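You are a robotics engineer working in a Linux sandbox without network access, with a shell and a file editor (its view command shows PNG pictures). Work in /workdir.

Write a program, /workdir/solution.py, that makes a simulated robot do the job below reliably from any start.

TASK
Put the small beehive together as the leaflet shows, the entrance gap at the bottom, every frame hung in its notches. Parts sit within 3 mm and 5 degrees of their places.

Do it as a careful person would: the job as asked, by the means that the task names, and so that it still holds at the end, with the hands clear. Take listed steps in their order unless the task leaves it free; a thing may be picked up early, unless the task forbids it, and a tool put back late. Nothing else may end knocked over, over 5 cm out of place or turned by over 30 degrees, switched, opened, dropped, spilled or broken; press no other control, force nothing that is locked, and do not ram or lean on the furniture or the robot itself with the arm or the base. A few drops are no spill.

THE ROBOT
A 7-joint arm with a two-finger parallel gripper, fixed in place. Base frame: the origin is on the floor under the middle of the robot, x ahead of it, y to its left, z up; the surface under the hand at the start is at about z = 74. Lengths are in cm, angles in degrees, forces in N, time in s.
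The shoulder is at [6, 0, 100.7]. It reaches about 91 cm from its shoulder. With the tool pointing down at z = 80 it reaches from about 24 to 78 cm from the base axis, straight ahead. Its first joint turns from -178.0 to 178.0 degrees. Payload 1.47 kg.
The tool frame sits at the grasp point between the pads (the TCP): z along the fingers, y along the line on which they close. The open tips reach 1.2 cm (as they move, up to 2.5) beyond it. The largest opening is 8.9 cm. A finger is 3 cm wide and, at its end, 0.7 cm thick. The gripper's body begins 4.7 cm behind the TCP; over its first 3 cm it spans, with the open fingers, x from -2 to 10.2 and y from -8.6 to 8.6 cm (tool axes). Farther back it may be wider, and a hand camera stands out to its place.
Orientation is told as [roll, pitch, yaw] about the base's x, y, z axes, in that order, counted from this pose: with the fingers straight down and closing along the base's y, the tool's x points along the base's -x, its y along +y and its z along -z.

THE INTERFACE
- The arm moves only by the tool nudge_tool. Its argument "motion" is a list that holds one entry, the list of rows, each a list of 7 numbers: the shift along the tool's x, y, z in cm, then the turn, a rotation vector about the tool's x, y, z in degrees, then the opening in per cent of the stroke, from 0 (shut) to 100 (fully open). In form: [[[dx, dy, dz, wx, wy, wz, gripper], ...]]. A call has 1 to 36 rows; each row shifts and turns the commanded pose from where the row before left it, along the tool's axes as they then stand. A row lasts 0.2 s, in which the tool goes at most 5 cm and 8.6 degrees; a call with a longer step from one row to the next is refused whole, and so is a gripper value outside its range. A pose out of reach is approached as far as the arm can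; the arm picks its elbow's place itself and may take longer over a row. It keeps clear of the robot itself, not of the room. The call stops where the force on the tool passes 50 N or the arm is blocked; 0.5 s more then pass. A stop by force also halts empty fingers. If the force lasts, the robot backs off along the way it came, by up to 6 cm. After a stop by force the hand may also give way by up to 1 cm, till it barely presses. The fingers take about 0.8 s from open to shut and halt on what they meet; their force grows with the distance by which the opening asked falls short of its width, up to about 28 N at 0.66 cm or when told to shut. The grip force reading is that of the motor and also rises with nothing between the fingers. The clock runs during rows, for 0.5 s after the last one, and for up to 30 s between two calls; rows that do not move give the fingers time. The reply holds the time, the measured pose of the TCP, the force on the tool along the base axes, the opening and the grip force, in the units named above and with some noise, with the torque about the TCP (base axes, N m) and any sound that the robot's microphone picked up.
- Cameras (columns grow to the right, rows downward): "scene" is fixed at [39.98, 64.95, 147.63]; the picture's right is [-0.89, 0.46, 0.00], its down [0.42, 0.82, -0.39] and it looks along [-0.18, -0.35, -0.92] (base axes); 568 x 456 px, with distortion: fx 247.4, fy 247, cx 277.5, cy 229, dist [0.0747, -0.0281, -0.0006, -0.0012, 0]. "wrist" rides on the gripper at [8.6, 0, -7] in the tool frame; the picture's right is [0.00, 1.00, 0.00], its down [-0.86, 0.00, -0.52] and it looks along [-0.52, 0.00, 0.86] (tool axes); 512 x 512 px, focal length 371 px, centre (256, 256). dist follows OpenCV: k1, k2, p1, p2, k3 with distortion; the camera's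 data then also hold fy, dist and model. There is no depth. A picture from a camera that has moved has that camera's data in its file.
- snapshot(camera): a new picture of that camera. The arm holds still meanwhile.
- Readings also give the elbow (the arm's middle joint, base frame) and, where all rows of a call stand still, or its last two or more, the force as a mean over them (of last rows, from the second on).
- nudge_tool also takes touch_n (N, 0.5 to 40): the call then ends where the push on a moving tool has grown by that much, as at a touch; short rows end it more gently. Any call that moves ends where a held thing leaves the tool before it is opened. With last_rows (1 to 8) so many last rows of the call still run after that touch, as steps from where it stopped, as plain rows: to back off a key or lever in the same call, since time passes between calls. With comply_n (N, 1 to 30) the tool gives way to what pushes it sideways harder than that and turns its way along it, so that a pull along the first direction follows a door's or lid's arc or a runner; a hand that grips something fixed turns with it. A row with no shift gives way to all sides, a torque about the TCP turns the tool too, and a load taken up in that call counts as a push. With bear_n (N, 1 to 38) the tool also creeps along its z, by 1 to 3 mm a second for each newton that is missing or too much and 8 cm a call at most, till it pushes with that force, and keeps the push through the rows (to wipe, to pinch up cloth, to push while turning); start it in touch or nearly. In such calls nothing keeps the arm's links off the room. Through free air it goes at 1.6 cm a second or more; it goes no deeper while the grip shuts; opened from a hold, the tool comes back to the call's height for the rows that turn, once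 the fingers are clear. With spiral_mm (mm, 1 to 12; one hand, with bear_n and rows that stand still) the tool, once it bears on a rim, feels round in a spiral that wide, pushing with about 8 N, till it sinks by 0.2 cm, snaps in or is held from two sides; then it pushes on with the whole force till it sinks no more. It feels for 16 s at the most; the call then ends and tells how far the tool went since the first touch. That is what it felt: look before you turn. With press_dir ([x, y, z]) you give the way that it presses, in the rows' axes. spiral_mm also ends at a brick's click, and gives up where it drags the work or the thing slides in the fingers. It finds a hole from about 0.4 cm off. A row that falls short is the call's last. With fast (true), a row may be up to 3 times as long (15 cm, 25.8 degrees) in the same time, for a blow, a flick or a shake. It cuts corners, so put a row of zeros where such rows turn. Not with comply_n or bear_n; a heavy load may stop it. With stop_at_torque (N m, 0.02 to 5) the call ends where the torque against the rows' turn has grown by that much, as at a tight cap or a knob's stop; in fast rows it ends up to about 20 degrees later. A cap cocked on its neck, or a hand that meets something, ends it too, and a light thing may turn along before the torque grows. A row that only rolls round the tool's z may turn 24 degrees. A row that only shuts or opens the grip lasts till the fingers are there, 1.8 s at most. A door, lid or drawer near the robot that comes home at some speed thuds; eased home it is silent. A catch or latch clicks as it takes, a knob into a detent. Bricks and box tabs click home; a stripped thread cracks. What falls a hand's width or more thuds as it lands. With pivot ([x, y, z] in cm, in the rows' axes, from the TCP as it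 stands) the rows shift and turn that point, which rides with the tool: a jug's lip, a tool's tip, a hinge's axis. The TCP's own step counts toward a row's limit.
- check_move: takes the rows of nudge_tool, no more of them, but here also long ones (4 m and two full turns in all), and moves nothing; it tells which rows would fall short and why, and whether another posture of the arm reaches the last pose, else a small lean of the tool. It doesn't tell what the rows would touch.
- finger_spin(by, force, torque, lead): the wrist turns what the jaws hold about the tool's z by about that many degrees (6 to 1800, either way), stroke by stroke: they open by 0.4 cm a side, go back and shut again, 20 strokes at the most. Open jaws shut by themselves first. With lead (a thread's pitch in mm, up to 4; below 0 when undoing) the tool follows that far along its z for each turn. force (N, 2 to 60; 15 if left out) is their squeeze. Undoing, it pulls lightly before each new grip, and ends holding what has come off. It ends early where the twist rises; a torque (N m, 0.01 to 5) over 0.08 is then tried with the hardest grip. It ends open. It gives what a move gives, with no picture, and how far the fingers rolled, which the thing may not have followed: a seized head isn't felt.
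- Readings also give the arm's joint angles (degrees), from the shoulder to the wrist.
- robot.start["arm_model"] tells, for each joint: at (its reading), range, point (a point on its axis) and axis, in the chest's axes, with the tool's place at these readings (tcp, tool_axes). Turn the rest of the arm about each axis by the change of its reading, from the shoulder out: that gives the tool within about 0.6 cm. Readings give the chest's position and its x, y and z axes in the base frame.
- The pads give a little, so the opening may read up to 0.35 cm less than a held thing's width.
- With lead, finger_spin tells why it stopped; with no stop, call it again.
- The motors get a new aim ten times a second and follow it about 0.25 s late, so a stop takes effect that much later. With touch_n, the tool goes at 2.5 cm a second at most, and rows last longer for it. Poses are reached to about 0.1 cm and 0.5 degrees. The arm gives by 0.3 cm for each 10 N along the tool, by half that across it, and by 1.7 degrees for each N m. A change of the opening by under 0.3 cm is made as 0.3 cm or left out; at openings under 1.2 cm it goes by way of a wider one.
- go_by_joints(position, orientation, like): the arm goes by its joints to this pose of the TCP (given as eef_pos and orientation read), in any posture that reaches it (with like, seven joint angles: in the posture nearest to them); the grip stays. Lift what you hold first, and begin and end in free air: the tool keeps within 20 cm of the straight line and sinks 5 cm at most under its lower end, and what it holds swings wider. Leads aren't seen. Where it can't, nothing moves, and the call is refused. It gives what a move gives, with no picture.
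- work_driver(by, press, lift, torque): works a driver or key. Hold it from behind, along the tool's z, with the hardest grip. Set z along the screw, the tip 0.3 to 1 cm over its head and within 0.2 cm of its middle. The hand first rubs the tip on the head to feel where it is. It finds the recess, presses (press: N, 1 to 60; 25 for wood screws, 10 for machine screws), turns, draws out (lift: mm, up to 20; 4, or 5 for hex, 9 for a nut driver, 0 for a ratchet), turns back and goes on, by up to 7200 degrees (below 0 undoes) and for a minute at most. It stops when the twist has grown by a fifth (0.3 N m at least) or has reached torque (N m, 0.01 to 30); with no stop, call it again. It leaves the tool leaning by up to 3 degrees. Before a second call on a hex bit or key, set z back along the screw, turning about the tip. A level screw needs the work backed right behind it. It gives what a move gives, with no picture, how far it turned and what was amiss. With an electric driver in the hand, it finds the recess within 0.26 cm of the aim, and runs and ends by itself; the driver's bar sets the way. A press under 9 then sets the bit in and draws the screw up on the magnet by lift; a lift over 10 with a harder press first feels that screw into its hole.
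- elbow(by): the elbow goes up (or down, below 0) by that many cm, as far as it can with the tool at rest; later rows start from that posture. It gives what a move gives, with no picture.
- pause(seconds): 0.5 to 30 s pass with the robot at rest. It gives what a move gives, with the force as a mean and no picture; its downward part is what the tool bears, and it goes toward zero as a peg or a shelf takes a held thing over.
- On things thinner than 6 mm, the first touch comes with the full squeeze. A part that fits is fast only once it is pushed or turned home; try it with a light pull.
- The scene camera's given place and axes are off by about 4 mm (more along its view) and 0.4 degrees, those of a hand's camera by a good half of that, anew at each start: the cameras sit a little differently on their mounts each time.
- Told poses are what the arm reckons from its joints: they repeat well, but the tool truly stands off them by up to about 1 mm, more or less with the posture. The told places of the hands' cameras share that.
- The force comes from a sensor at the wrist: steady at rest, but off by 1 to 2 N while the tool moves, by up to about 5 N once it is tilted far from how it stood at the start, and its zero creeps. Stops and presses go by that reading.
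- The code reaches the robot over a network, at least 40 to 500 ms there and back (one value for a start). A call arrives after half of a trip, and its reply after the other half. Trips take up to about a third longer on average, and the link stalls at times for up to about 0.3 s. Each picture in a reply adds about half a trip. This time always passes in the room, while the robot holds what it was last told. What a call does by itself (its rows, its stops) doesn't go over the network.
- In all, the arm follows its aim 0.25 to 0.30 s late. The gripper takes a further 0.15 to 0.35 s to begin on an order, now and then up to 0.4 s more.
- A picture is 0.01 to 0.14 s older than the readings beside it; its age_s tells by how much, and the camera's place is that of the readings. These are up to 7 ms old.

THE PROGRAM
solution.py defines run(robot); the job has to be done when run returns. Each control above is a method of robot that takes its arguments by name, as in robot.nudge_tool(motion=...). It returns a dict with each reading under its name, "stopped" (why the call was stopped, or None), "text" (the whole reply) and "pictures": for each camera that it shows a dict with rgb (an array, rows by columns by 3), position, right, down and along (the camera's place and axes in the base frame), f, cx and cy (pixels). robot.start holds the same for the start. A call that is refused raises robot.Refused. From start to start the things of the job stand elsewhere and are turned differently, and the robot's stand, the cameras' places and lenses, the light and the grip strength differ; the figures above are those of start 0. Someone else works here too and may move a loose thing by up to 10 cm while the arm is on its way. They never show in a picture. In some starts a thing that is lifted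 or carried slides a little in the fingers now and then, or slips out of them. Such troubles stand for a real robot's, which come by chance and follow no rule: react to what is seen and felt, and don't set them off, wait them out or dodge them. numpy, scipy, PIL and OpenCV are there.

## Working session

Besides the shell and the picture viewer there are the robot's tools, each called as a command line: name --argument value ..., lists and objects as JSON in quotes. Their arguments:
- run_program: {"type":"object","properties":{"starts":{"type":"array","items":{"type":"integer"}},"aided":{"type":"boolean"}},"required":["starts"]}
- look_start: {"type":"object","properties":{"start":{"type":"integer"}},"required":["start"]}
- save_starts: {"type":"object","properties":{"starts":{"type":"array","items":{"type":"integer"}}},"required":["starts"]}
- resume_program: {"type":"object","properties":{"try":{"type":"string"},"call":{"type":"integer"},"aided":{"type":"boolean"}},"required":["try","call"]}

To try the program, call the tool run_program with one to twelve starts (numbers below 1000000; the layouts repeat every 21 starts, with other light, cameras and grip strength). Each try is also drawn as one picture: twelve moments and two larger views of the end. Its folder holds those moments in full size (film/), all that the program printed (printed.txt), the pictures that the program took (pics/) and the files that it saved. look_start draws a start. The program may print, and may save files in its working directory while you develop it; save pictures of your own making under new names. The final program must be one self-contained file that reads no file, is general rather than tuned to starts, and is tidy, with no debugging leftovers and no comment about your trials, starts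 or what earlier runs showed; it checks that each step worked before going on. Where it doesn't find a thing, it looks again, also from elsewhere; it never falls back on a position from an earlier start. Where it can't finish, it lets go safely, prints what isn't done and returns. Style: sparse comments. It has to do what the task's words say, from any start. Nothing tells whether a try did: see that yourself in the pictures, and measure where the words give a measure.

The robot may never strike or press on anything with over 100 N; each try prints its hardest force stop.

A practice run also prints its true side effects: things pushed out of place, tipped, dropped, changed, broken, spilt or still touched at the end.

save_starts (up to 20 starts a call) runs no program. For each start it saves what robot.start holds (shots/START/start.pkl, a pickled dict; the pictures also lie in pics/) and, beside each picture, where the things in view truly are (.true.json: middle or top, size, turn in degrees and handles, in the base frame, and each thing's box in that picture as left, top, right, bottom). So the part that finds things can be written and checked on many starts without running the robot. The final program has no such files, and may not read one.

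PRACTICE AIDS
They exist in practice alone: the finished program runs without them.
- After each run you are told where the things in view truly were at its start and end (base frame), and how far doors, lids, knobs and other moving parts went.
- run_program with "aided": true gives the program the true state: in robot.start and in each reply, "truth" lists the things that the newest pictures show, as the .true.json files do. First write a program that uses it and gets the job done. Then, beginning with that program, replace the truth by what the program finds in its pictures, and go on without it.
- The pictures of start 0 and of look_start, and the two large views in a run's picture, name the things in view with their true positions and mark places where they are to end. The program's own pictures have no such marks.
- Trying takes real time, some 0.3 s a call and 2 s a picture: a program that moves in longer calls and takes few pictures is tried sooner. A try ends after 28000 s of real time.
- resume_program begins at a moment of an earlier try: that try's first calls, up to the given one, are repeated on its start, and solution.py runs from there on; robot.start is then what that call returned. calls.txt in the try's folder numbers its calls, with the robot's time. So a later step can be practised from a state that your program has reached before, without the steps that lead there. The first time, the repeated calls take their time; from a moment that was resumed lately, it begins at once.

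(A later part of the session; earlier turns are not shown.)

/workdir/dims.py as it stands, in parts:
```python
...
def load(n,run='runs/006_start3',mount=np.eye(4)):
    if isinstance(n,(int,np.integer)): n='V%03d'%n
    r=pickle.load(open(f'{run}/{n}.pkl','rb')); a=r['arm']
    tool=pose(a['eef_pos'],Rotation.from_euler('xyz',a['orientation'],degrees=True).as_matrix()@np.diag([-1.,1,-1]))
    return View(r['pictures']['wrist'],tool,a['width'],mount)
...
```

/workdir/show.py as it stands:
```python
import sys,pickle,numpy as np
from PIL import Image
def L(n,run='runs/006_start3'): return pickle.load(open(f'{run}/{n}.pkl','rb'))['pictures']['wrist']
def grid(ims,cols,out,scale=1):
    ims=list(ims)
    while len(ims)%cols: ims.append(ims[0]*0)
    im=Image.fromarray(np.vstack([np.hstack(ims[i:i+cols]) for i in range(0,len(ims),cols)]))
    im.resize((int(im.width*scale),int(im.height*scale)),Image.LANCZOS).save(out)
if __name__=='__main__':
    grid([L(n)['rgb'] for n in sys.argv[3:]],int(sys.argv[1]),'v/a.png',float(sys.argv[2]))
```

```bash
cd /workdir; cat src/70_job.py; cat dev/a.py dev/rec.py build.sh mkdev.sh lg.sh g.py t11.py; cat tr.py dims.py
```

```text
# ---------------------------------------------------------------- the job

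@dataclass
class Step:
    """Where a part goes in its support's frame, how far it sinks into its fit, and how far into the hive."""
    kind: str
    support: str
    seat: tuple
    fit: float
    lift: float


SLOTS = (-6, -3, 0, 3, 6)
STEPS = [
    Step('entrance block', 'floor', (0, -6.38, 1.2), 2.8, 4.0),
    Step('brood box', 'floor', (0, 0, 2.8), 1.2, 4.0),
    *(Step('deep frame', 'brood box', (x, 0, 1.77), 0.95, 10.5) for x in SLOTS),
    Step('excluder', 'brood box', (0, 0, 11.2), 0.0, 3.0),
    Step('honey box', 'excluder', (0, 0, -0.9), 2.0, 4.0),
    *(Step('shallow frame', 'honey box', (x, 0, 2.57), 0.95, 7.0) for x in SLOTS),
    Step('crown board', 'honey box', (0, 0, 8.5), 0.0, 3.0),
    Step('bung', 'crown board', (0, 0, 0), 0.4, 3.0),
    Step('roof', 'crown board', (0, 0, -0.9), 2.9, 4.0),
]
LARGE = ['leaflet', 'floor', 'brood box', 'honey box', 'roof', 'crown board', 'excluder']
SMALL = [step.kind for step in STEPS if step.kind not in LARGE]
WORKSPACE = ((-5, -80), (100, 85))
FREE = (1, 1, 0.3, 2, 2, 5)
SEATED = (1, 1, 0.05, 0.1, 0.1, 5)


class Trouble(Exception):
    pass


def moves_about(centre, *ranges):
    """All moves that combine these shifts and turns along the axes of the pose centre."""
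    twists = np.array(list(itertools.product(*ranges)), float)
    moves = np.tile(np.eye(4), (len(twists), 1, 1))
    moves[:, :3, :3], moves[:, :3, 3] = turn(twists[:, 3:]), twists[:, :3]
    return centre @ moves @ inv(centre)


def span(most, step):
    return np.arange(-round(most / step), round(most / step) + 1) * step


def turns_of(kind):
    return range(0, 360, 30) if kind == 'bung' else (0, 180)


class Builder:
    def __init__(self, robot):
        self.arm, self.things = Arm(robot), []
        self.held, self.grip, self.bar = None, None, None

    def others(self, *things):
        return [other for other in self.things if other not in things]

    def the(self, kind):
        return next(thing for thing in self.things if thing.kind == kind)

    # moving

    def room(self, T):
        others, opening = self.others(self.held), round(max(self.arm.width, self.arm.opening), 1)
        points = hand_points(opening)[0][::3]
        if self.held:
            points = np.vstack([points, apply(inv(self.grip), thing_points(self.held.kind))])
        return min(body_room(T, opening, others), distance(apply(T, points), others))

    def travel(self, T):
        arm = self.arm
        start = to_polar(arm.aim)
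        start[3] = 180 - arm.joints[6] + wrap(start[3] - 180 + arm.joints[6])
        up, across, down = route(start, to_polar(T), self.room)
        if arm.follow(up + across) and self.room(arm.aim) > 3:
            arm.straighten()
        if arm.stopped or not arm.follow(down):
            raise Trouble(f'the way was cut short ({arm.stopped})')

    # looking

    def view(self):
        view = self.arm.view()
        if self.held:
            self.held.T = view.tool @ inv(self.grip)
        return view

    def views_of(self, point, distance, spins):
        views = []
        for spin in spins:
            poses = (pointing(point, distance + more, spin, lean) for more in (0, 5, 10) for lean in (0, 15, 30, 45))
            T = next((T for T in poses if spare_reach(T) > 0.5 and spare_spin(T) > 0 and self.room(T) > 3), None)
            if T is not None:
                self.travel(T)
                views.append(self.view())
        return views

    def sweep_table(self, shift=0):
        arm, views = self.arm, []
        arm.opening = STROKE
        arm.move(from_polar(within_reach(to_polar(arm.aim), max(arm.aim[2, 3], 114))))
        angles = np.arange(-66, 103, 14) + shift
        for number, angle in enumerate(angles if azimuth(arm.aim[:3, 3]) < 18 else angles[::-1]):
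            distance, lean = ((61, 40), (48, 30))[(number + bool(shift)) % 2]
            self.travel(from_polar([angle, distance, 120, 180, 0, lean]))
            views.append(self.view())
        return views

    def survey(self):
        views = self.sweep_table()
        self.things = detect(views, WORKSPACE, LARGE, [])
        self.calibrate(views)
        self.take_note(detect(views, WORKSPACE, self.missing(), self.things))
        if self.missing():
            self.take_note(detect(views + self.sweep_table(7), WORKSPACE, self.missing(), self.things))
        if 'floor' in self.missing():
            raise Trouble('the floor was not found')
        self.calibrate(views + self.views_of(self.the('floor').T[:3, 3], 20, (60, 180, 300)))

    def missing(self):
        kinds = LARGE + SMALL
        for thing in self.others():
            if thing.kind in kinds:
                kinds.remove(thing.kind)
        return kinds

    def take_note(self, things):
        self.things += things
        for thing in things:
            if 'frame' in thing.kind and thing.T[2, 3] > TABLE + 0.3:
                self.things.append(Thing('rack', flat(*thing.T[:2, 3], TABLE, yaw_of(thing.T))))

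    def calibrate(self, views):
        parts = [thing for thing in self.things if thing.kind not in ('leaflet', 'rack')]
        error, poses = mount_error(views, bodies(parts))
        self.arm.mount = self.arm.mount @ error
        for thing, T in zip(parts, poses):
            thing.T = T
        LOG('mount', twist_of(self.arm.mount).round(3).tolist())

    def measure(self, thing, views, spread=SEATED):
        """Updates the thing's pose from these views; False if they don't show it about there."""
        others = bodies(self.others(thing))
        found = fit(views, thing.shape, thing.T, others, spread)
        if found.support < 0.7 or found.weakest < 0.5:
            moves = moves_about(thing.T, span(1.2, 0.12), span(1.2, 0.12), [0], [0], [0], span(8, 1))
            second = fit(views, thing.shape, sweep(views[-1], thing.shape, thing.T, others, moves), others, spread)
            found = max(found, second, key=lambda f: f.support + f.weakest)
        colour = colour_match(views, thing.shape, found.T, others)
        LOG('measure', thing.kind, 'sup %.2f weak %.2f n %d col %.2f' % (found.support, found.weakest, found.count, colour), twist_of(inv(thing.T) @ found.T).round(2).tolist(), found.T[:3, 3].round(2).tolist())
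        if found.support < 0.4 or found.weakest < 0.2 or colour < 0.35:
            return False
        thing.T = found.T
        return True

    def measure_grip(self, view):
        """Updates how the held thing sits in the fingers, which let it slide and pivot between their pads."""
        thing, others = self.held, bodies(self.others(self.held))
        pads = view.tool @ pose((0, 0, tip_reach(self.bar.thickness) - self.bar.depth / 2))
        moves = moves_about(pads, span(1.0, 0.08), [0], span(0.64, 0.08), [0], span(14, 1), [0])
        starts = (thing.T, sweep(view, thing.shape, thing.T, others, moves))
        fits = [fit([view], thing.shape, T, others, (0.3, 0.3, 0.3, 2, 2, 2), (10, 6, 4, 2.5, 2.5)) for T in starts]
        found = max(fits, key=lambda f: f.support + 0.3 * f.weakest)
        LOG('grip', thing.kind, ['%.2f/%.2f' % (f.support, f.weakest) for f in fits], found.count, twist_of(inv(thing.T) @ found.T).round(2).tolist(), 'doubt', None if found.doubt is None else found.doubt.round(3).tolist())
        if found.support > 0.3:
            thing.T, self.grip = found.T, inv(found.T) @ view.tool

    def relocate(self, thing):
        """Looks for a thing that isn't where it was: first round there, then all over the table."""
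        centre = np.r_[thing.T[:2, 3], TABLE + 3]
        self.arm.opening = STROKE
        views = self.views_of(centre, 28, (120, 180, 240))
        self.things.remove(thing)
        found = detect(views, (centre[:2] - 16, centre[:2] + 16), [thing.kind], self.things)
        found = found or detect(self.sweep_table(), WORKSPACE, [thing.kind], self.things)
        if not found:
            raise Trouble(f'the {thing.kind} was not found')
        thing.T = found[0].T
        self.things.append(thing)

    # handling

    def settle(self, T, point, leeway):
        """Steers the measured tool onto T until this point of the tool's frame is within the leeway (a 2x2 gauge)."""
        arm, tried = self.arm, []
        arm.follow(split(arm.aim, T, 2, 4) + [T])
        for number in range(6):
            twist = twist_of(inv(arm.tool) @ T)[3:]
            miss = apply(T, point) - apply(arm.tool, point)
            tried.append((max(np.abs(leeway @ miss[:2]).max(), norm(twist) / 0.5), number, arm.aim))
            if tried[-1][0] < 1 or number == 5:
                break
            spun = pose(point) @ pose(rot=turn(twist * (np.abs(twist) > 0.28) * 0.7)) @ pose(-point)
            arm.follow([pose(0.8 * miss) @ arm.aim @ spun] * 2)
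        if min(tried)[0] < tried[-1][0] - 0.2:
            arm.follow([min(tried)[2]] * 2)
        LOG('settle', [round(t[0], 1) for t in tried], (apply(T, point) - apply(arm.tool, point)).round(3).tolist(), twist_of(inv(arm.tool) @ T)[3:].round(2).tolist())

    def pick(self, thing, goals, lift):
        """Takes the thing with a grip that suits one of the goals, and returns that goal."""
        arm = self.arm
        for _ in range(4):
            cost, grip, goal = choose_grip(thing, goals, lift, self.things)
            if grip is None:
                raise Trouble(f'there is no room to take the {thing.kind}')
            LOG('plan', thing.kind, round(cost, 1), twist_of(grip.entry @ pose(rot=DOWN)).round(1).tolist())
            planned, arm.opening = thing.T, grip.opening
            over = to_polar(thing.T @ grip.entry)
            self.travel(from_polar(within_reach(over, over[2] + 11)))
            if not self.measure(thing, [self.view()], FREE if thing.placed else SEATED):
                self.relocate(thing)
            elif norm(thing.T[:3, 3] - planned[:3, 3]) < 0.8:
                break
        else:
            raise Trouble(f'the {thing.kind} could not be made out')
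        T = thing.T @ grip.entry
        above = lifted(T, grip.bar.depth + 0.6)
        if not arm.move(lifted(above, 1), touch_n=8):
            raise Trouble(f'something is in the way to the {thing.kind}')
        self.settle(above, np.zeros(3), np.eye(2) / 0.09)
        arm.rise(T[2, 3] - arm.tool[2, 3], step=0.2, touch_n=4)
        if arm.tool[2, 3] > T[2, 3] + 0.3:
            raise Trouble(f'the fingers did not get round the {thing.kind}')
        if arm.stopped:
            arm.rise(0.15)
        arm.fingers(0)
        arm.rest()
        if not -0.5 < arm.width - grip.bar.thickness < 0.3:
            raise Trouble(f'the fingers missed the {thing.kind}')
        across = twist_of(inv(T) @ arm.tool)[:3] * [1, 0, 1]
        self.held, self.grip, self.bar = thing, grip.held @ pose(across), grip.bar
        if not arm.rise(lift, step=1.5):
            raise Trouble(f'the {thing.kind} did not come up ({arm.stopped})')
        return goal

    def release(self):
        arm = self.arm
        if self.held:
            self.held.T = arm.tool @ inv(self.grip)
        self.held = None
        arm.fingers(self.bar.thickness + self.bar.gap)
        arm.rest()
        arm.rise(self.bar.depth + 0.6, step=0.8)

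    def place(self, step, support, seat):
        """Puts the held thing on its seat, a pose in the support's frame."""
        arm, thing = self.arm, self.held
        over = to_polar(lifted(support.T @ seat, step.lift + 2.5) @ self.grip)
        self.travel(from_polar(within_reach(over, over[2])))
        views = [self.view()]
        self.measure_grip(views[0])
        if not self.measure(support, views):
            raise Trouble(f'the {support.kind} is not where it was')
        arm.move(lifted(support.T @ seat, step.lift) @ self.grip, step=1.5, angle=4)
        if not arm.move(lifted(support.T @ seat, step.fit + 0.7) @ self.grip, step=0.5, touch_n=4):
            raise Trouble(f'the {thing.kind} caught on its way down')
        rim = UP * (thing.shape.high[2] - 0.7 if 'frame' in thing.kind else 0)
        for nudge in ((0, 0), (0, 0), (0, 0.07), (0, -0.07), (0.1, 0), (-0.1, 0)):
            views.append(self.view())
            self.measure_grip(views[-1])
            self.measure(support, views[:1] + views[-1:])
            goal = support.T @ seat
            gauge = goal[:2, :2].T / np.array([[0.06], [0.035 if 'frame' in thing.kind else 0.06]])
            self.settle(lifted(goal @ flat(*nudge), step.fit + 0.5) @ self.grip, apply(inv(self.grip), rim), gauge)
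            arm.rise(-step.fit - 1.1, step=0.12, touch_n=3)
            arm.rest()
            miss = twist_of(inv(goal) @ arm.tool @ inv(self.grip))
            LOG('touch', miss.round(2).tolist(), arm.force.tolist(), arm.torque.tolist())
            if miss[2] < 0.25:
                return self.release()
            arm.rise(step.fit + 0.7 - miss[2], step=0.5)
        raise Trouble(f'the {thing.kind} does not go down')

    def check(self, thing, support, seat):
        over = to_polar(self.arm.aim)
        self.arm.move(from_polar(within_reach(over, over[2] + 9)))
        views = [self.view()]
        self.measure(support, views)
        if not self.measure(thing, views, FREE):
            return False
        miss = twist_of(inv(support.T @ seat) @ thing.T)
        LOG('check', thing.kind, miss.round(2).tolist())
        return norm(miss[:3]) < 0.2 and norm(miss[3:5]) < 2 and (abs(miss[5]) < 1.5 or thing.kind == 'bung')

    def do(self, step):
        support = self.the(step.support)
        thing = next(thing for thing in self.things if thing.kind == step.kind and not thing.placed)
        goals = [support.T @ flat(*step.seat, yaw) for yaw in turns_of(step.kind)]
        goal = self.pick(thing, goals, step.lift)
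        seat = inv(support.T) @ goal
        self.place(step, support, seat)
        thing.placed = True
        self.check(thing, support, seat)


def run(robot):
    b=Builder(robot); b.survey()
    for st in STEPS[:4]:
        LOG('=====',st); b.do(st)

import pickle as _pk, time as _tm
_log = open('log.txt', 'w')
def LOG(*a): print(*a, file=_log, flush=True)
class _Rec:
    def __init__(s, r): s._r = r; s.start = r.start; s.Refused = r.Refused; s.n = 0; s.last = r.start; s.calls = 0
    def __getattr__(s, name):
        def f(**k):
            s.calls += 1
            try: rep = getattr(s._r, name)(**k)
            except s.Refused as e:
                LOG('   #%d REFUSED' % s.calls, name, e); raise
            if name == 'snapshot':
                d = dict(rep); d['arm'] = {a: b for a, b in s.last.items() if a not in ('pictures', 'truth')}
                _pk.dump(d, open('V%03d.pkl' % s.n, 'wb')); LOG('   #%d view V%03d' % (s.calls, s.n)); s.n += 1
            elif 'eef_pos' in rep:
                s.last = rep
                extra = [l for l in rep['text'].split('\n') if l.split(':')[0] not in ('time','eef_pos','orientation','ft_force','torque','width','grasp_force','joint angles','elbow','chest position','chest axes',"joints allow a turn about the tool's z of")]
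                if name != 'pause' or extra: LOG('   #%d' % s.calls, name[:5], len(k['motion'][0]) if 'motion' in k else '', rep['time'], rep['eef_pos'], rep['orientation'], 'F', rep['ft_force'], rep['torque'], 'w', rep['width'], rep['grasp_force'], 'j', [round(j) for j in rep['joint angles']], extra or '')
            return rep
        return f
_run = run
def run(robot):
    t = _tm.process_time()
    try: _run(_Rec(robot))
    except Exception:
        import traceback; LOG(traceback.format_exc()); print(traceback.format_exc()[-600:])
    finally: LOG('cpu', round(_tm.process_time() - t))
#!/bin/bash
cd /workdir; cat src/[1-8]*.py > core.py; cat src/[1-9]*.py > full.py
#!/bin/bash
cd /workdir; ./build.sh; cat core.py "$@" dev/rec.py > solution.py
#!/bin/bash
# lg.sh RUN : short log
d=$(ls -d /workdir/runs/$1* | head -1); grep -v -E '#[0-9]+ (nudge|pause|go_by)' $d/log.txt | sed -E 's/^ +#([0-9]+) view (V[0-9]+)/[\1 \2]/' | awk '/^\[/{printf "%s ",$0; next}{print}'
import sys,pickle,glob,numpy as np,cv2
from show import grid
# g.py run cols scale v0 v1 ...
run=sys.argv[1]; run=glob.glob('runs/'+run+'*')[0] if not run.startswith('runs') else run
ims=[]
for n in sys.argv[4:]:
    for k in (range(int(n.split('-')[0]),int(n.split('-')[1])+1) if '-' in n else [int(n)]):
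        p=pickle.load(open(f'{run}/V{k:03d}.pkl','rb'))['pictures']; im=list(p.values())[0]['rgb'].copy()
        im=cv2.resize(im,(512,512)) if im.shape[:2]!=(512,512) else im
        cv2.putText(im,str(k),(5,25),0,.9,(255,0,255),2); ims.append(im)
grid(ims,int(sys.argv[2]),'v/a.png',float(sys.argv[3]))
from dims import *
M=step_of(np.array([-0.022, 0.03, 0.018, 0.039, 0.213, -0.075])); R='runs/012_start3'
V={k:load(k,R,M) for k in range(23,36)}
B=SHAPES['brood box']; F=SHAPES['deep frame']
T0=flat(47.97,-11.76,76.8,87.0)
grip=flat(0,0,9.2,90)@pose((0,0,-1.1),DOWN)@pose((0,0,-tip_reach(1.6)))
for k in (27,29,30,31,35):
    v=V[k]; Tf=v.tool@inv(grip)
    f=fit([v],B,T0,[(F,Tf)] if k>28 else [],SEATED); print(k,f.T[:3,3].round(3),yaw_of(f.T).round(2),f.support.round(2),f.doubt.round(3))
ims=[draw(V[k],[(B,T0),(F,V[k].tool@inv(grip))]) for k in (29,30)]
grid(ims,2,'v/a.png')
from dims import *
from cam import truth
NM={'hive floor':'floor','queen excluder':'excluder','cork bung':'bung','hive roof':'roof'}
def true_things(s):
    out=[]
    for t in truth(s):
        n=NM.get(t['name'],t['name']); T=flat(*t['centre'][:2],t['foot_top_z'][0],t.get('yaw',0))
        if n=='floor': T=T@flat(0,1.5)
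        out.append((n,T))
    return out
SURV=(0,1,2,4,6,7,9,10,12,13,14,20)
def survey(s): return [load(k,f'runs/010_start{s}') for k in range(13)]
from core import *
import core
core.LOG=LOG=lambda *a: print(*a) if core.__dict__.get("VERB") else None
import pickle,sys
from show import grid
from scipy import sparse
def load(n,run='runs/006_start3',mount=np.eye(4)):
    if isinstance(n,(int,np.integer)): n='V%03d'%n
    r=pickle.load(open(f'{run}/{n}.pkl','rb')); a=r['arm']
    tool=pose(a['eef_pos'],Rotation.from_euler('xyz',a['orientation'],degrees=True).as_matrix()@np.diag([-1.,1,-1]))
    return View(r['pictures']['wrist'],tool,a['width'],mount)
def draw(view,bodies,scale=2,gain=1):
    im=cv2.resize(np.clip(view.rgb*gain,0,255).astype(np.uint8),None,fx=scale,fy=scale,interpolation=cv2.INTER_CUBIC)
    for i,(s,T) in enumerate(bodies):
        pts,pa=clean_edges(view,s,T,bodies[:i]+bodies[i+1:])
        for u in outline(view,s,T,pts)[1]: cv2.circle(im,tuple(np.round(((u+.5)*scale-.5)*8).astype(int)),8 if scale>1 else 5,(255,0,255),-1,cv2.LINE_AA,3)
    return im
def bundle(V,B,names,reaches,freedims=True,perview=0.03,quiet=False,zs=None,far=70):
    keys={}; eye=np.eye(4); told=[v.camera.copy() for v in V]; adj=[np.eye(4) for v in V]
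    zs=[T[2,3] for s,T in B]
    for it,reach in enumerate(reaches):
        obs=[]
        for vi,v in enumerate(V):
            v.camera=told[vi]@adj[vi]@eye
            for bi,(s,T) in enumerate(B):
                if norm(T[:3,3]-v.camera[:3,3])>far: continue
                pts,pa=clean_edges(v,s,T,[tuple(b) for b in B[:bi]+B[bi+1:]])
                if len(pts)<10: continue
                p,px,n,_=outline(v,s,T,pts); off,w=find_edges(v,px,n,reach)
                Jb,Jc=jacobians(v,T,s.points[pts],p,n)
                D=[]
                for k in range(3):
                    c=s.points[pts][:,k]; tg=s.tangents[pts]; act=tg[:,k]==0
                    rnd=(tg!=0).sum(1)>1
                    sym=not(names[bi] in('floor','leaflet') and k==1) and k<2
                    ids=np.array([keys.setdefault((names[bi],'xyz'[k],round(abs(x) if sym else x,2)),len(keys)) if a and (k==2 or not r) else -1 for x,a,r in zip(c,act,rnd)])
                    D.append((ids,Jb[:,k]*(np.sign(c) if sym else 1)))
                rr=norm(s.points[pts][:,:2])
                D.append((np.array([keys.setdefault((names[bi],'r',round(x,2)),len(keys)) if r else -1 for x,r in zip(rr,rnd)]),(Jb[:,:2]*s.points[pts][:,:2]).sum(1)/np.maximum(rr,.01)))
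                obs.append((vi,bi,off,w,Jb,Jc,D))
        nb,nv=len(B),len(V); N=6+6*nb+6*nv+len(keys); o2=6+6*nb;o3=o2+6*nv
        Js=[];r=[];W=[]
        for vi,bi,off,w,Jb,Jc,D in obs:
            J=np.zeros((len(off),N));J[:,:6]=Jc;J[:,6+6*bi:12+6*bi]=Jb;J[:,o2+6*vi:o2+6*vi+6]=Jc
            for ids,val in D: m=ids>=0; J[np.flatnonzero(m),o3+ids[m]]=val[m]
            Js.append(sparse.csr_matrix(J));r.append(off);W.append(w)
        J=sparse.vstack(Js).tocsr();r=np.concatenate(r);W=np.concatenate(W)
        last=it==len(reaches)-1
        sig=np.r_[[.3]*3,[.3]*3,np.tile([5,5,.01 ,.01,.01,5],nb),np.tile([perview]*3+[perview]*3,nv),[(.1 if (freedims and last and not(k[1]=='z' and abs(k[2]-SHAPES[k[0]].high[2])<.001 and k[0]!='roof')) else 1e-4) for k in keys]]
        x0=np.r_[twist_of(eye),np.concatenate([[0,0,T[2,3]-z,0,0,0] for z,(s,T) in zip(zs,B)]),np.concatenate([twist_of(a) for a in adj]),np.zeros(len(keys))]
        x=np.zeros(N)
        for k in range(12):
            e=r-J@x; sc=max(.4,reach/2*.7**k); w=W/(1+(e/sc)**2)**2/ (1.0**2)
            H=(J.T@sparse.diags(w)@J).toarray()+np.diag(sig**-2.); x=np.linalg.solve(H,J.T@(w*r)-x0*sig**-2.)
        eye=eye@step_of(x[:6])
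        for bi in range(nb): B[bi][1]=B[bi][1]@step_of(x[6+6*bi:12+6*bi])
        for vi in range(nv): adj[vi]=adj[vi]@step_of(x[o2+6*vi:o2+6*vi+6])
        if not quiet or last: print(reach,len(r),'med',np.median(abs(e[W>.3])).round(2),twist_of(eye).round(3))
    for vi,v in enumerate(V): v.camera=told[vi]@adj[vi]@eye
    sd=np.sqrt(np.diag(np.linalg.inv(H)))
    out={}
    for k,i in sorted(keys.items()): 
        if freedims and sd[o3+i]<.05: out.setdefault((k[0],k[1]),[]).append('%.2f>%.2f'%(k[2],k[2]+x[o3+i])+('?' if sd[o3+i]>.015 else ''))
    for k,v in out.items(): print(k,' '.join(v))
    return eye
if __name__=='__main__':
    ns=[f'{n}{k}' for n in 'floor block brood deep excl honey shal crown roof plug'.split() for k in range(5)]
    V=[load(n) for n in ns]
    I=[('floor',flat(46.5,-11.7,74,-93)@flat(0,1.5)),('entrance block',flat(32.3,-16.3,74,-103)),('brood box',flat(59.5,9.5,74,-90)),('honey box',flat(58.4,-35.9,74,-89)),('excluder',flat(42.4,34.7,74,61)),('crown board',flat(39.6,-61.4,74,-87)),('roof',flat(60,-59.1,74,-85)),('bung',flat(63.4,28.4,74))]
    I+=[('deep frame',flat(x,y,74.6,-96)) for x,y in [(40.3,18.8),(39.9,15.4),(39.5,12.1),(39.2,8.7),(38.8,5.3)]]
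    I+=[('shallow frame',flat(x,y,74.6,-109)) for x,y in [(41.7,-31),(40.6,-34.2),(39.4,-37.5),(38.3,-40.7),(37.2,-43.9)]]
    names=[n for n,T in I];B=[[SHAPES[n],T] for n,T in I]
    eye=bundle(V,B,names,[6,4,3,2.5,2.5],far=50)
    for n,(s,T) in zip(names,B): print(n,T[:3,3].round(2),yaw_of(T).round(2))
    B=[tuple(b) for b in B]
    grid([draw(V[ns.index(n)],B) for n in ('roof0','plug1')],2,'v/a.png')
```

```bash
cd /workdir; ./build.sh; python t11.py; ./lg.sh 012 | cut -c1-220 | tail -50
```

```text
27 [ 47.973 -11.773  76.779] 87.01 0.93 [0.013 0.008 0.013 0.046 0.066 0.039]
29 [ 48.032 -11.761  76.827] 86.98 0.83 [0.013 0.007 0.013 0.042 0.076 0.041]
30 [ 47.993 -11.786  76.821] 87.18 0.79 [0.01  0.014 0.016 0.059 0.062 0.066]
31 [ 47.957 -11.795  76.842] 87.27 0.75 [0.011 0.013 0.015 0.06  0.066 0.066]
35 [ 47.949 -11.738  76.798] 87.34 0.82 [0.01  0.013 0.015 0.059 0.063 0.064]
settle [np.float64(0.5)] [0.032, 0.028, 0.055] [0.06, 0.05, -0.01]
touch [0.03, 0.1, -0.29, 0.24, -0.15, -0.01] [-0.3, -0.1, -2.8] [-0.06, 0.08, 0.0]
[150 V027] measure floor sup 0.95 weak 0.92 n 96 col 0.14 [0.02, -0.03, 0.02, -0.02, 0.01, 0.08] [47.98, -11.83, 74.04]
measure brood box sup 0.93 weak 0.89 n 571 col 0.51 [-0.08, -0.14, 0.25, -0.45, 0.38, 0.08] [47.97, -11.76, 76.77]
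check brood box [-0.05, -0.04, -0.04, -0.21, 0.23, 0.07]
===== Step(kind='deep frame', support='brood box', seat=(-6, 0, 1.77), fit=0.95, lift=10.5)
plan deep frame 2.4 [0.0, 0.0, 10.6, 0.0, 0.0, 90.0]
[154 V028] measure deep frame sup 0.97 weak 0.75 n 93 col 0.91 [0.02, -0.03, 0.02, -0.0, -0.0, 0.16] [39.51, 12.1, 74.62]
settle [np.float64(0.5)] [-0.001, -0.047, -0.08] [0.1, 0.0, -0.09]
[164 V029] grip deep frame ['0.86/0.63', '0.86/0.63'] 65 [-0.02, -0.07, 0.04, -0.22, 0.21, 0.05] doubt [0.201, 0.039, 0.031, 0.206, 1.259, 0.061]
measure brood box sup 0.83 weak 0.80 n 593 col 0.75 [-0.02, 0.06, 0.06, 0.23, -0.01, -0.03] [48.03, -11.74, 76.83]
[168 V030] grip deep frame ['0.90/0.63', '1.00/0.91'] 59 [0.01, -0.17, 0.11, -0.02, -0.16, -0.02] doubt [0.188, 0.049, 0.032, 0.235, 1.178, 0.057]
measure brood box sup 0.74 weak 0.71 n 864 col 0.74 [0.02, 0.0, 0.01, 0.03, -0.09, -0.01] [48.03, -11.76, 76.84]
settle [np.float64(1.6), np.float64(1.2), np.float64(1.6), np.float64(1.4), np.float64(2.3), np.float64(2.0)] [-0.012, 0.052, -0.0] [-0.02, -0.11, -0.04]
touch [0.0, -0.06, 1.02, -0.11, -0.02, 0.06] [1.5, -1.2, 0.8] [0.04, 0.0, 0.05]
[180 V031] grip deep frame ['0.91/0.66', '0.90/0.63'] 50 [0.01, 0.02, 0.05, 0.02, -0.03, 0.04] doubt [0.186, 0.174, 0.118, 0.816, 1.169, 0.121]
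measure brood box sup 0.68 weak 0.66 n 844 col 0.71 [-0.0, 0.0, 0.0, 0.07, -0.03, 0.04] [48.04, -11.76, 76.84]
settle [np.float64(1.1), np.float64(2.1), np.float64(1.1), np.float64(1.4), np.float64(1.5), np.float64(1.7)] [-0.032, -0.112, 0.021] [-0.07, -0.02, -0.04]
touch [0.1, -0.1, 0.79, -0.22, -0.07, 0.16] [2.3, -1.3, -0.3] [0.04, -0.04, 0.07]
[192 V032] grip deep frame ['0.90/0.67', '0.87/0.65'] 51 [-0.01, -0.01, 0.0, -0.03, -0.14, 0.01] doubt [0.186, 0.165, 0.112, 0.776, 1.17, 0.12]
measure brood box sup 0.65 weak 0.59 n 815 col 0.72 [0.01, 0.0, -0.01, 0.03, -0.04, -0.01] [48.04, -11.77, 76.83]
settle [np.float64(1.4), np.float64(2.4), np.float64(1.1), np.float64(1.0)] [-0.036, -0.056, -0.052] [-0.26, -0.02, -0.02]
touch [0.07, 0.04, 1.18, -0.12, -0.26, -0.02] [2.7, -0.3, 0.8] [0.08, 0.02, 0.0]
[201 V033] grip deep frame ['0.93/0.67', '0.91/0.65'] 61 [0.01, 0.03, -0.04, 0.15, 0.11, -0.05] doubt [0.186, 0.052, 0.035, 0.25, 1.167, 0.06]
measure brood box sup 0.69 weak 0.65 n 865 col 0.72 [0.01, -0.01, -0.01, 0.1, -0.08, 0.1] [48.03, -11.78, 76.82]
settle [np.float64(1.3), np.float64(1.0), np.float64(0.7)] [0.026, 0.014, 0.022] [-0.23, 0.23, -0.17]
touch [0.1, -0.07, 0.77, 0.23, -0.23, -0.17] [-0.1, -0.3, 0.0] [0.07, -0.02, -0.01]
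[209 V034] grip deep frame ['1.00/0.91', '0.88/0.65'] 54 [0.02, 0.0, -0.03, 0.01, 0.14, -0.03] doubt [0.186, 0.05, 0.033, 0.238, 1.169, 0.064]
measure brood box sup 0.72 weak 0.70 n 857 col 0.75 [-0.01, 0.01, 0.01, -0.04, -0.0, -0.03] [48.04, -11.76, 76.83]
settle [np.float64(2.2), np.float64(1.0)] [-0.031, 0.049, 0.018] [-0.1, 0.2, -0.17]
touch [0.08, -0.03, 0.73, 0.2, -0.1, -0.17] [-0.1, -0.3, 0.0] [0.06, 0.0, -0.01]
[216 V035] grip deep frame ['0.91/0.64', '0.92/0.64'] 56 [-0.01, -0.06, 0.02, -0.16, -0.13, 0.02] doubt [0.186, 0.073, 0.049, 0.347, 1.168, 0.071]
measure brood box sup 0.73 weak 0.73 n 839 col 0.75 [0.0, 0.0, -0.0, 0.04, 0.02, 0.01] [48.04, -11.77, 76.83]
settle [np.float64(1.0)] [-0.01, -0.059, 0.04] [-0.2, 0.08, -0.16]
touch [0.01, -0.12, 0.98, -0.12, -0.2, 0.04] [2.1, -1.2, -0.4] [0.02, -0.05, 0.07]
Traceback (most recent call last):
  File "solution.py", line 1154, in run
    try: _run(_Rec(robot))
         ~~~~^^^^^^^^^^^^^
  File "solution.py", line 1129, in run
    LOG('=====',st); b.do(st)
                     ~~~~^^^^
  File "solution.py", line 1121, in do
    self.place(step, support, seat)
    ~~~~~~~~~~^^^^^^^^^^^^^^^^^^^^^
  File "solution.py", line 1102, in place
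    raise Trouble(f'the {thing.kind} does not go down')
<run_path>.Trouble: the deep frame does not go down

cpu 30
```

View /workdir/v/a.png

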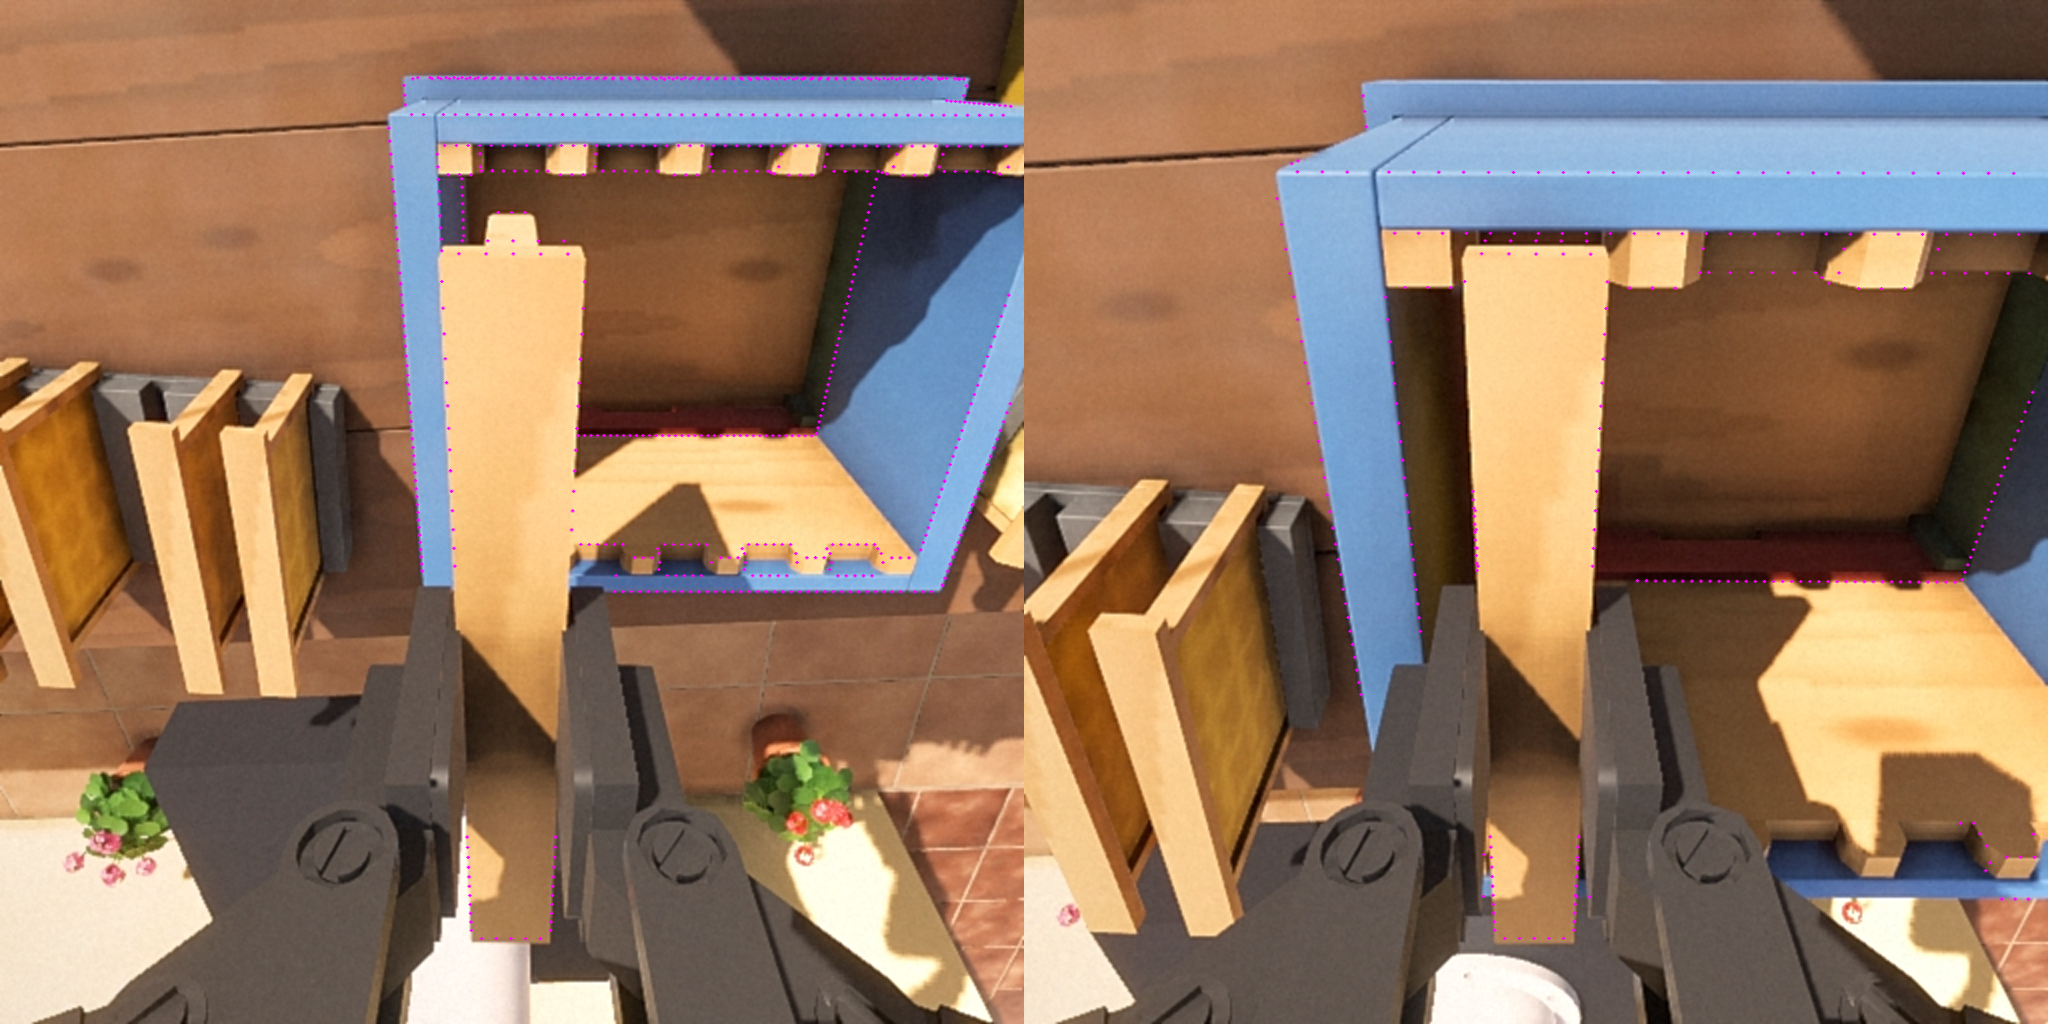

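```bash
cd /workdir; cat > t12.py <<'E'
from dims import *
R='runs/012_start3'
def crop(v,x,y,r=40,s=8):
    im=np.clip(v.rgb,0,255).astype(np.uint8)[max(y-r,0):y+r,max(x-r,0):x+r]
    return cv2.resize(im,(512,512),interpolation=cv2.INTER_CUBIC)
V={k:load(k,R) for k in (29,30,31,35)}
ims=[crop(V[30],60,310),crop(V[30],255,130,50),crop(V[30],400,130,50),crop(V[30],430,420,50),crop(V[29],255,120,50),crop(V[29],100,200,50)]
grid(ims,3,'v/a.png')
E
python t12.py; ls runs/006_start3 | head -80
```

```text
block0.pkl
block1.pkl
block2.pkl
block3.pkl
block4.pkl
brood0.pkl
brood1.pkl
brood2.pkl
brood3.pkl
brood4.pkl
calls.txt
crown0.pkl
crown1.pkl
crown2.pkl
crown3.pkl
crown4.pkl
deep0.pkl
deep1.pkl
deep2.pkl
deep3.pkl
deep4.pkl
excl0.pkl
excl1.pkl
excl2.pkl
excl3.pkl
excl4.pkl
film
film.png
floor0.pkl
floor1.pkl
floor2.pkl
floor3.pkl
floor4.pkl
honey0.pkl
honey1.pkl
honey2.pkl
honey3.pkl
honey4.pkl
pics
plug0.pkl
plug1.pkl
plug2.pkl
plug3.pkl
plug4.pkl
printed.txt
roof0.pkl
roof1.pkl
roof2.pkl
roof3.pkl
roof4.pkl
shal0.pkl
shal1.pkl
shal2.pkl
shal3.pkl
shal4.pkl
solution.py
```

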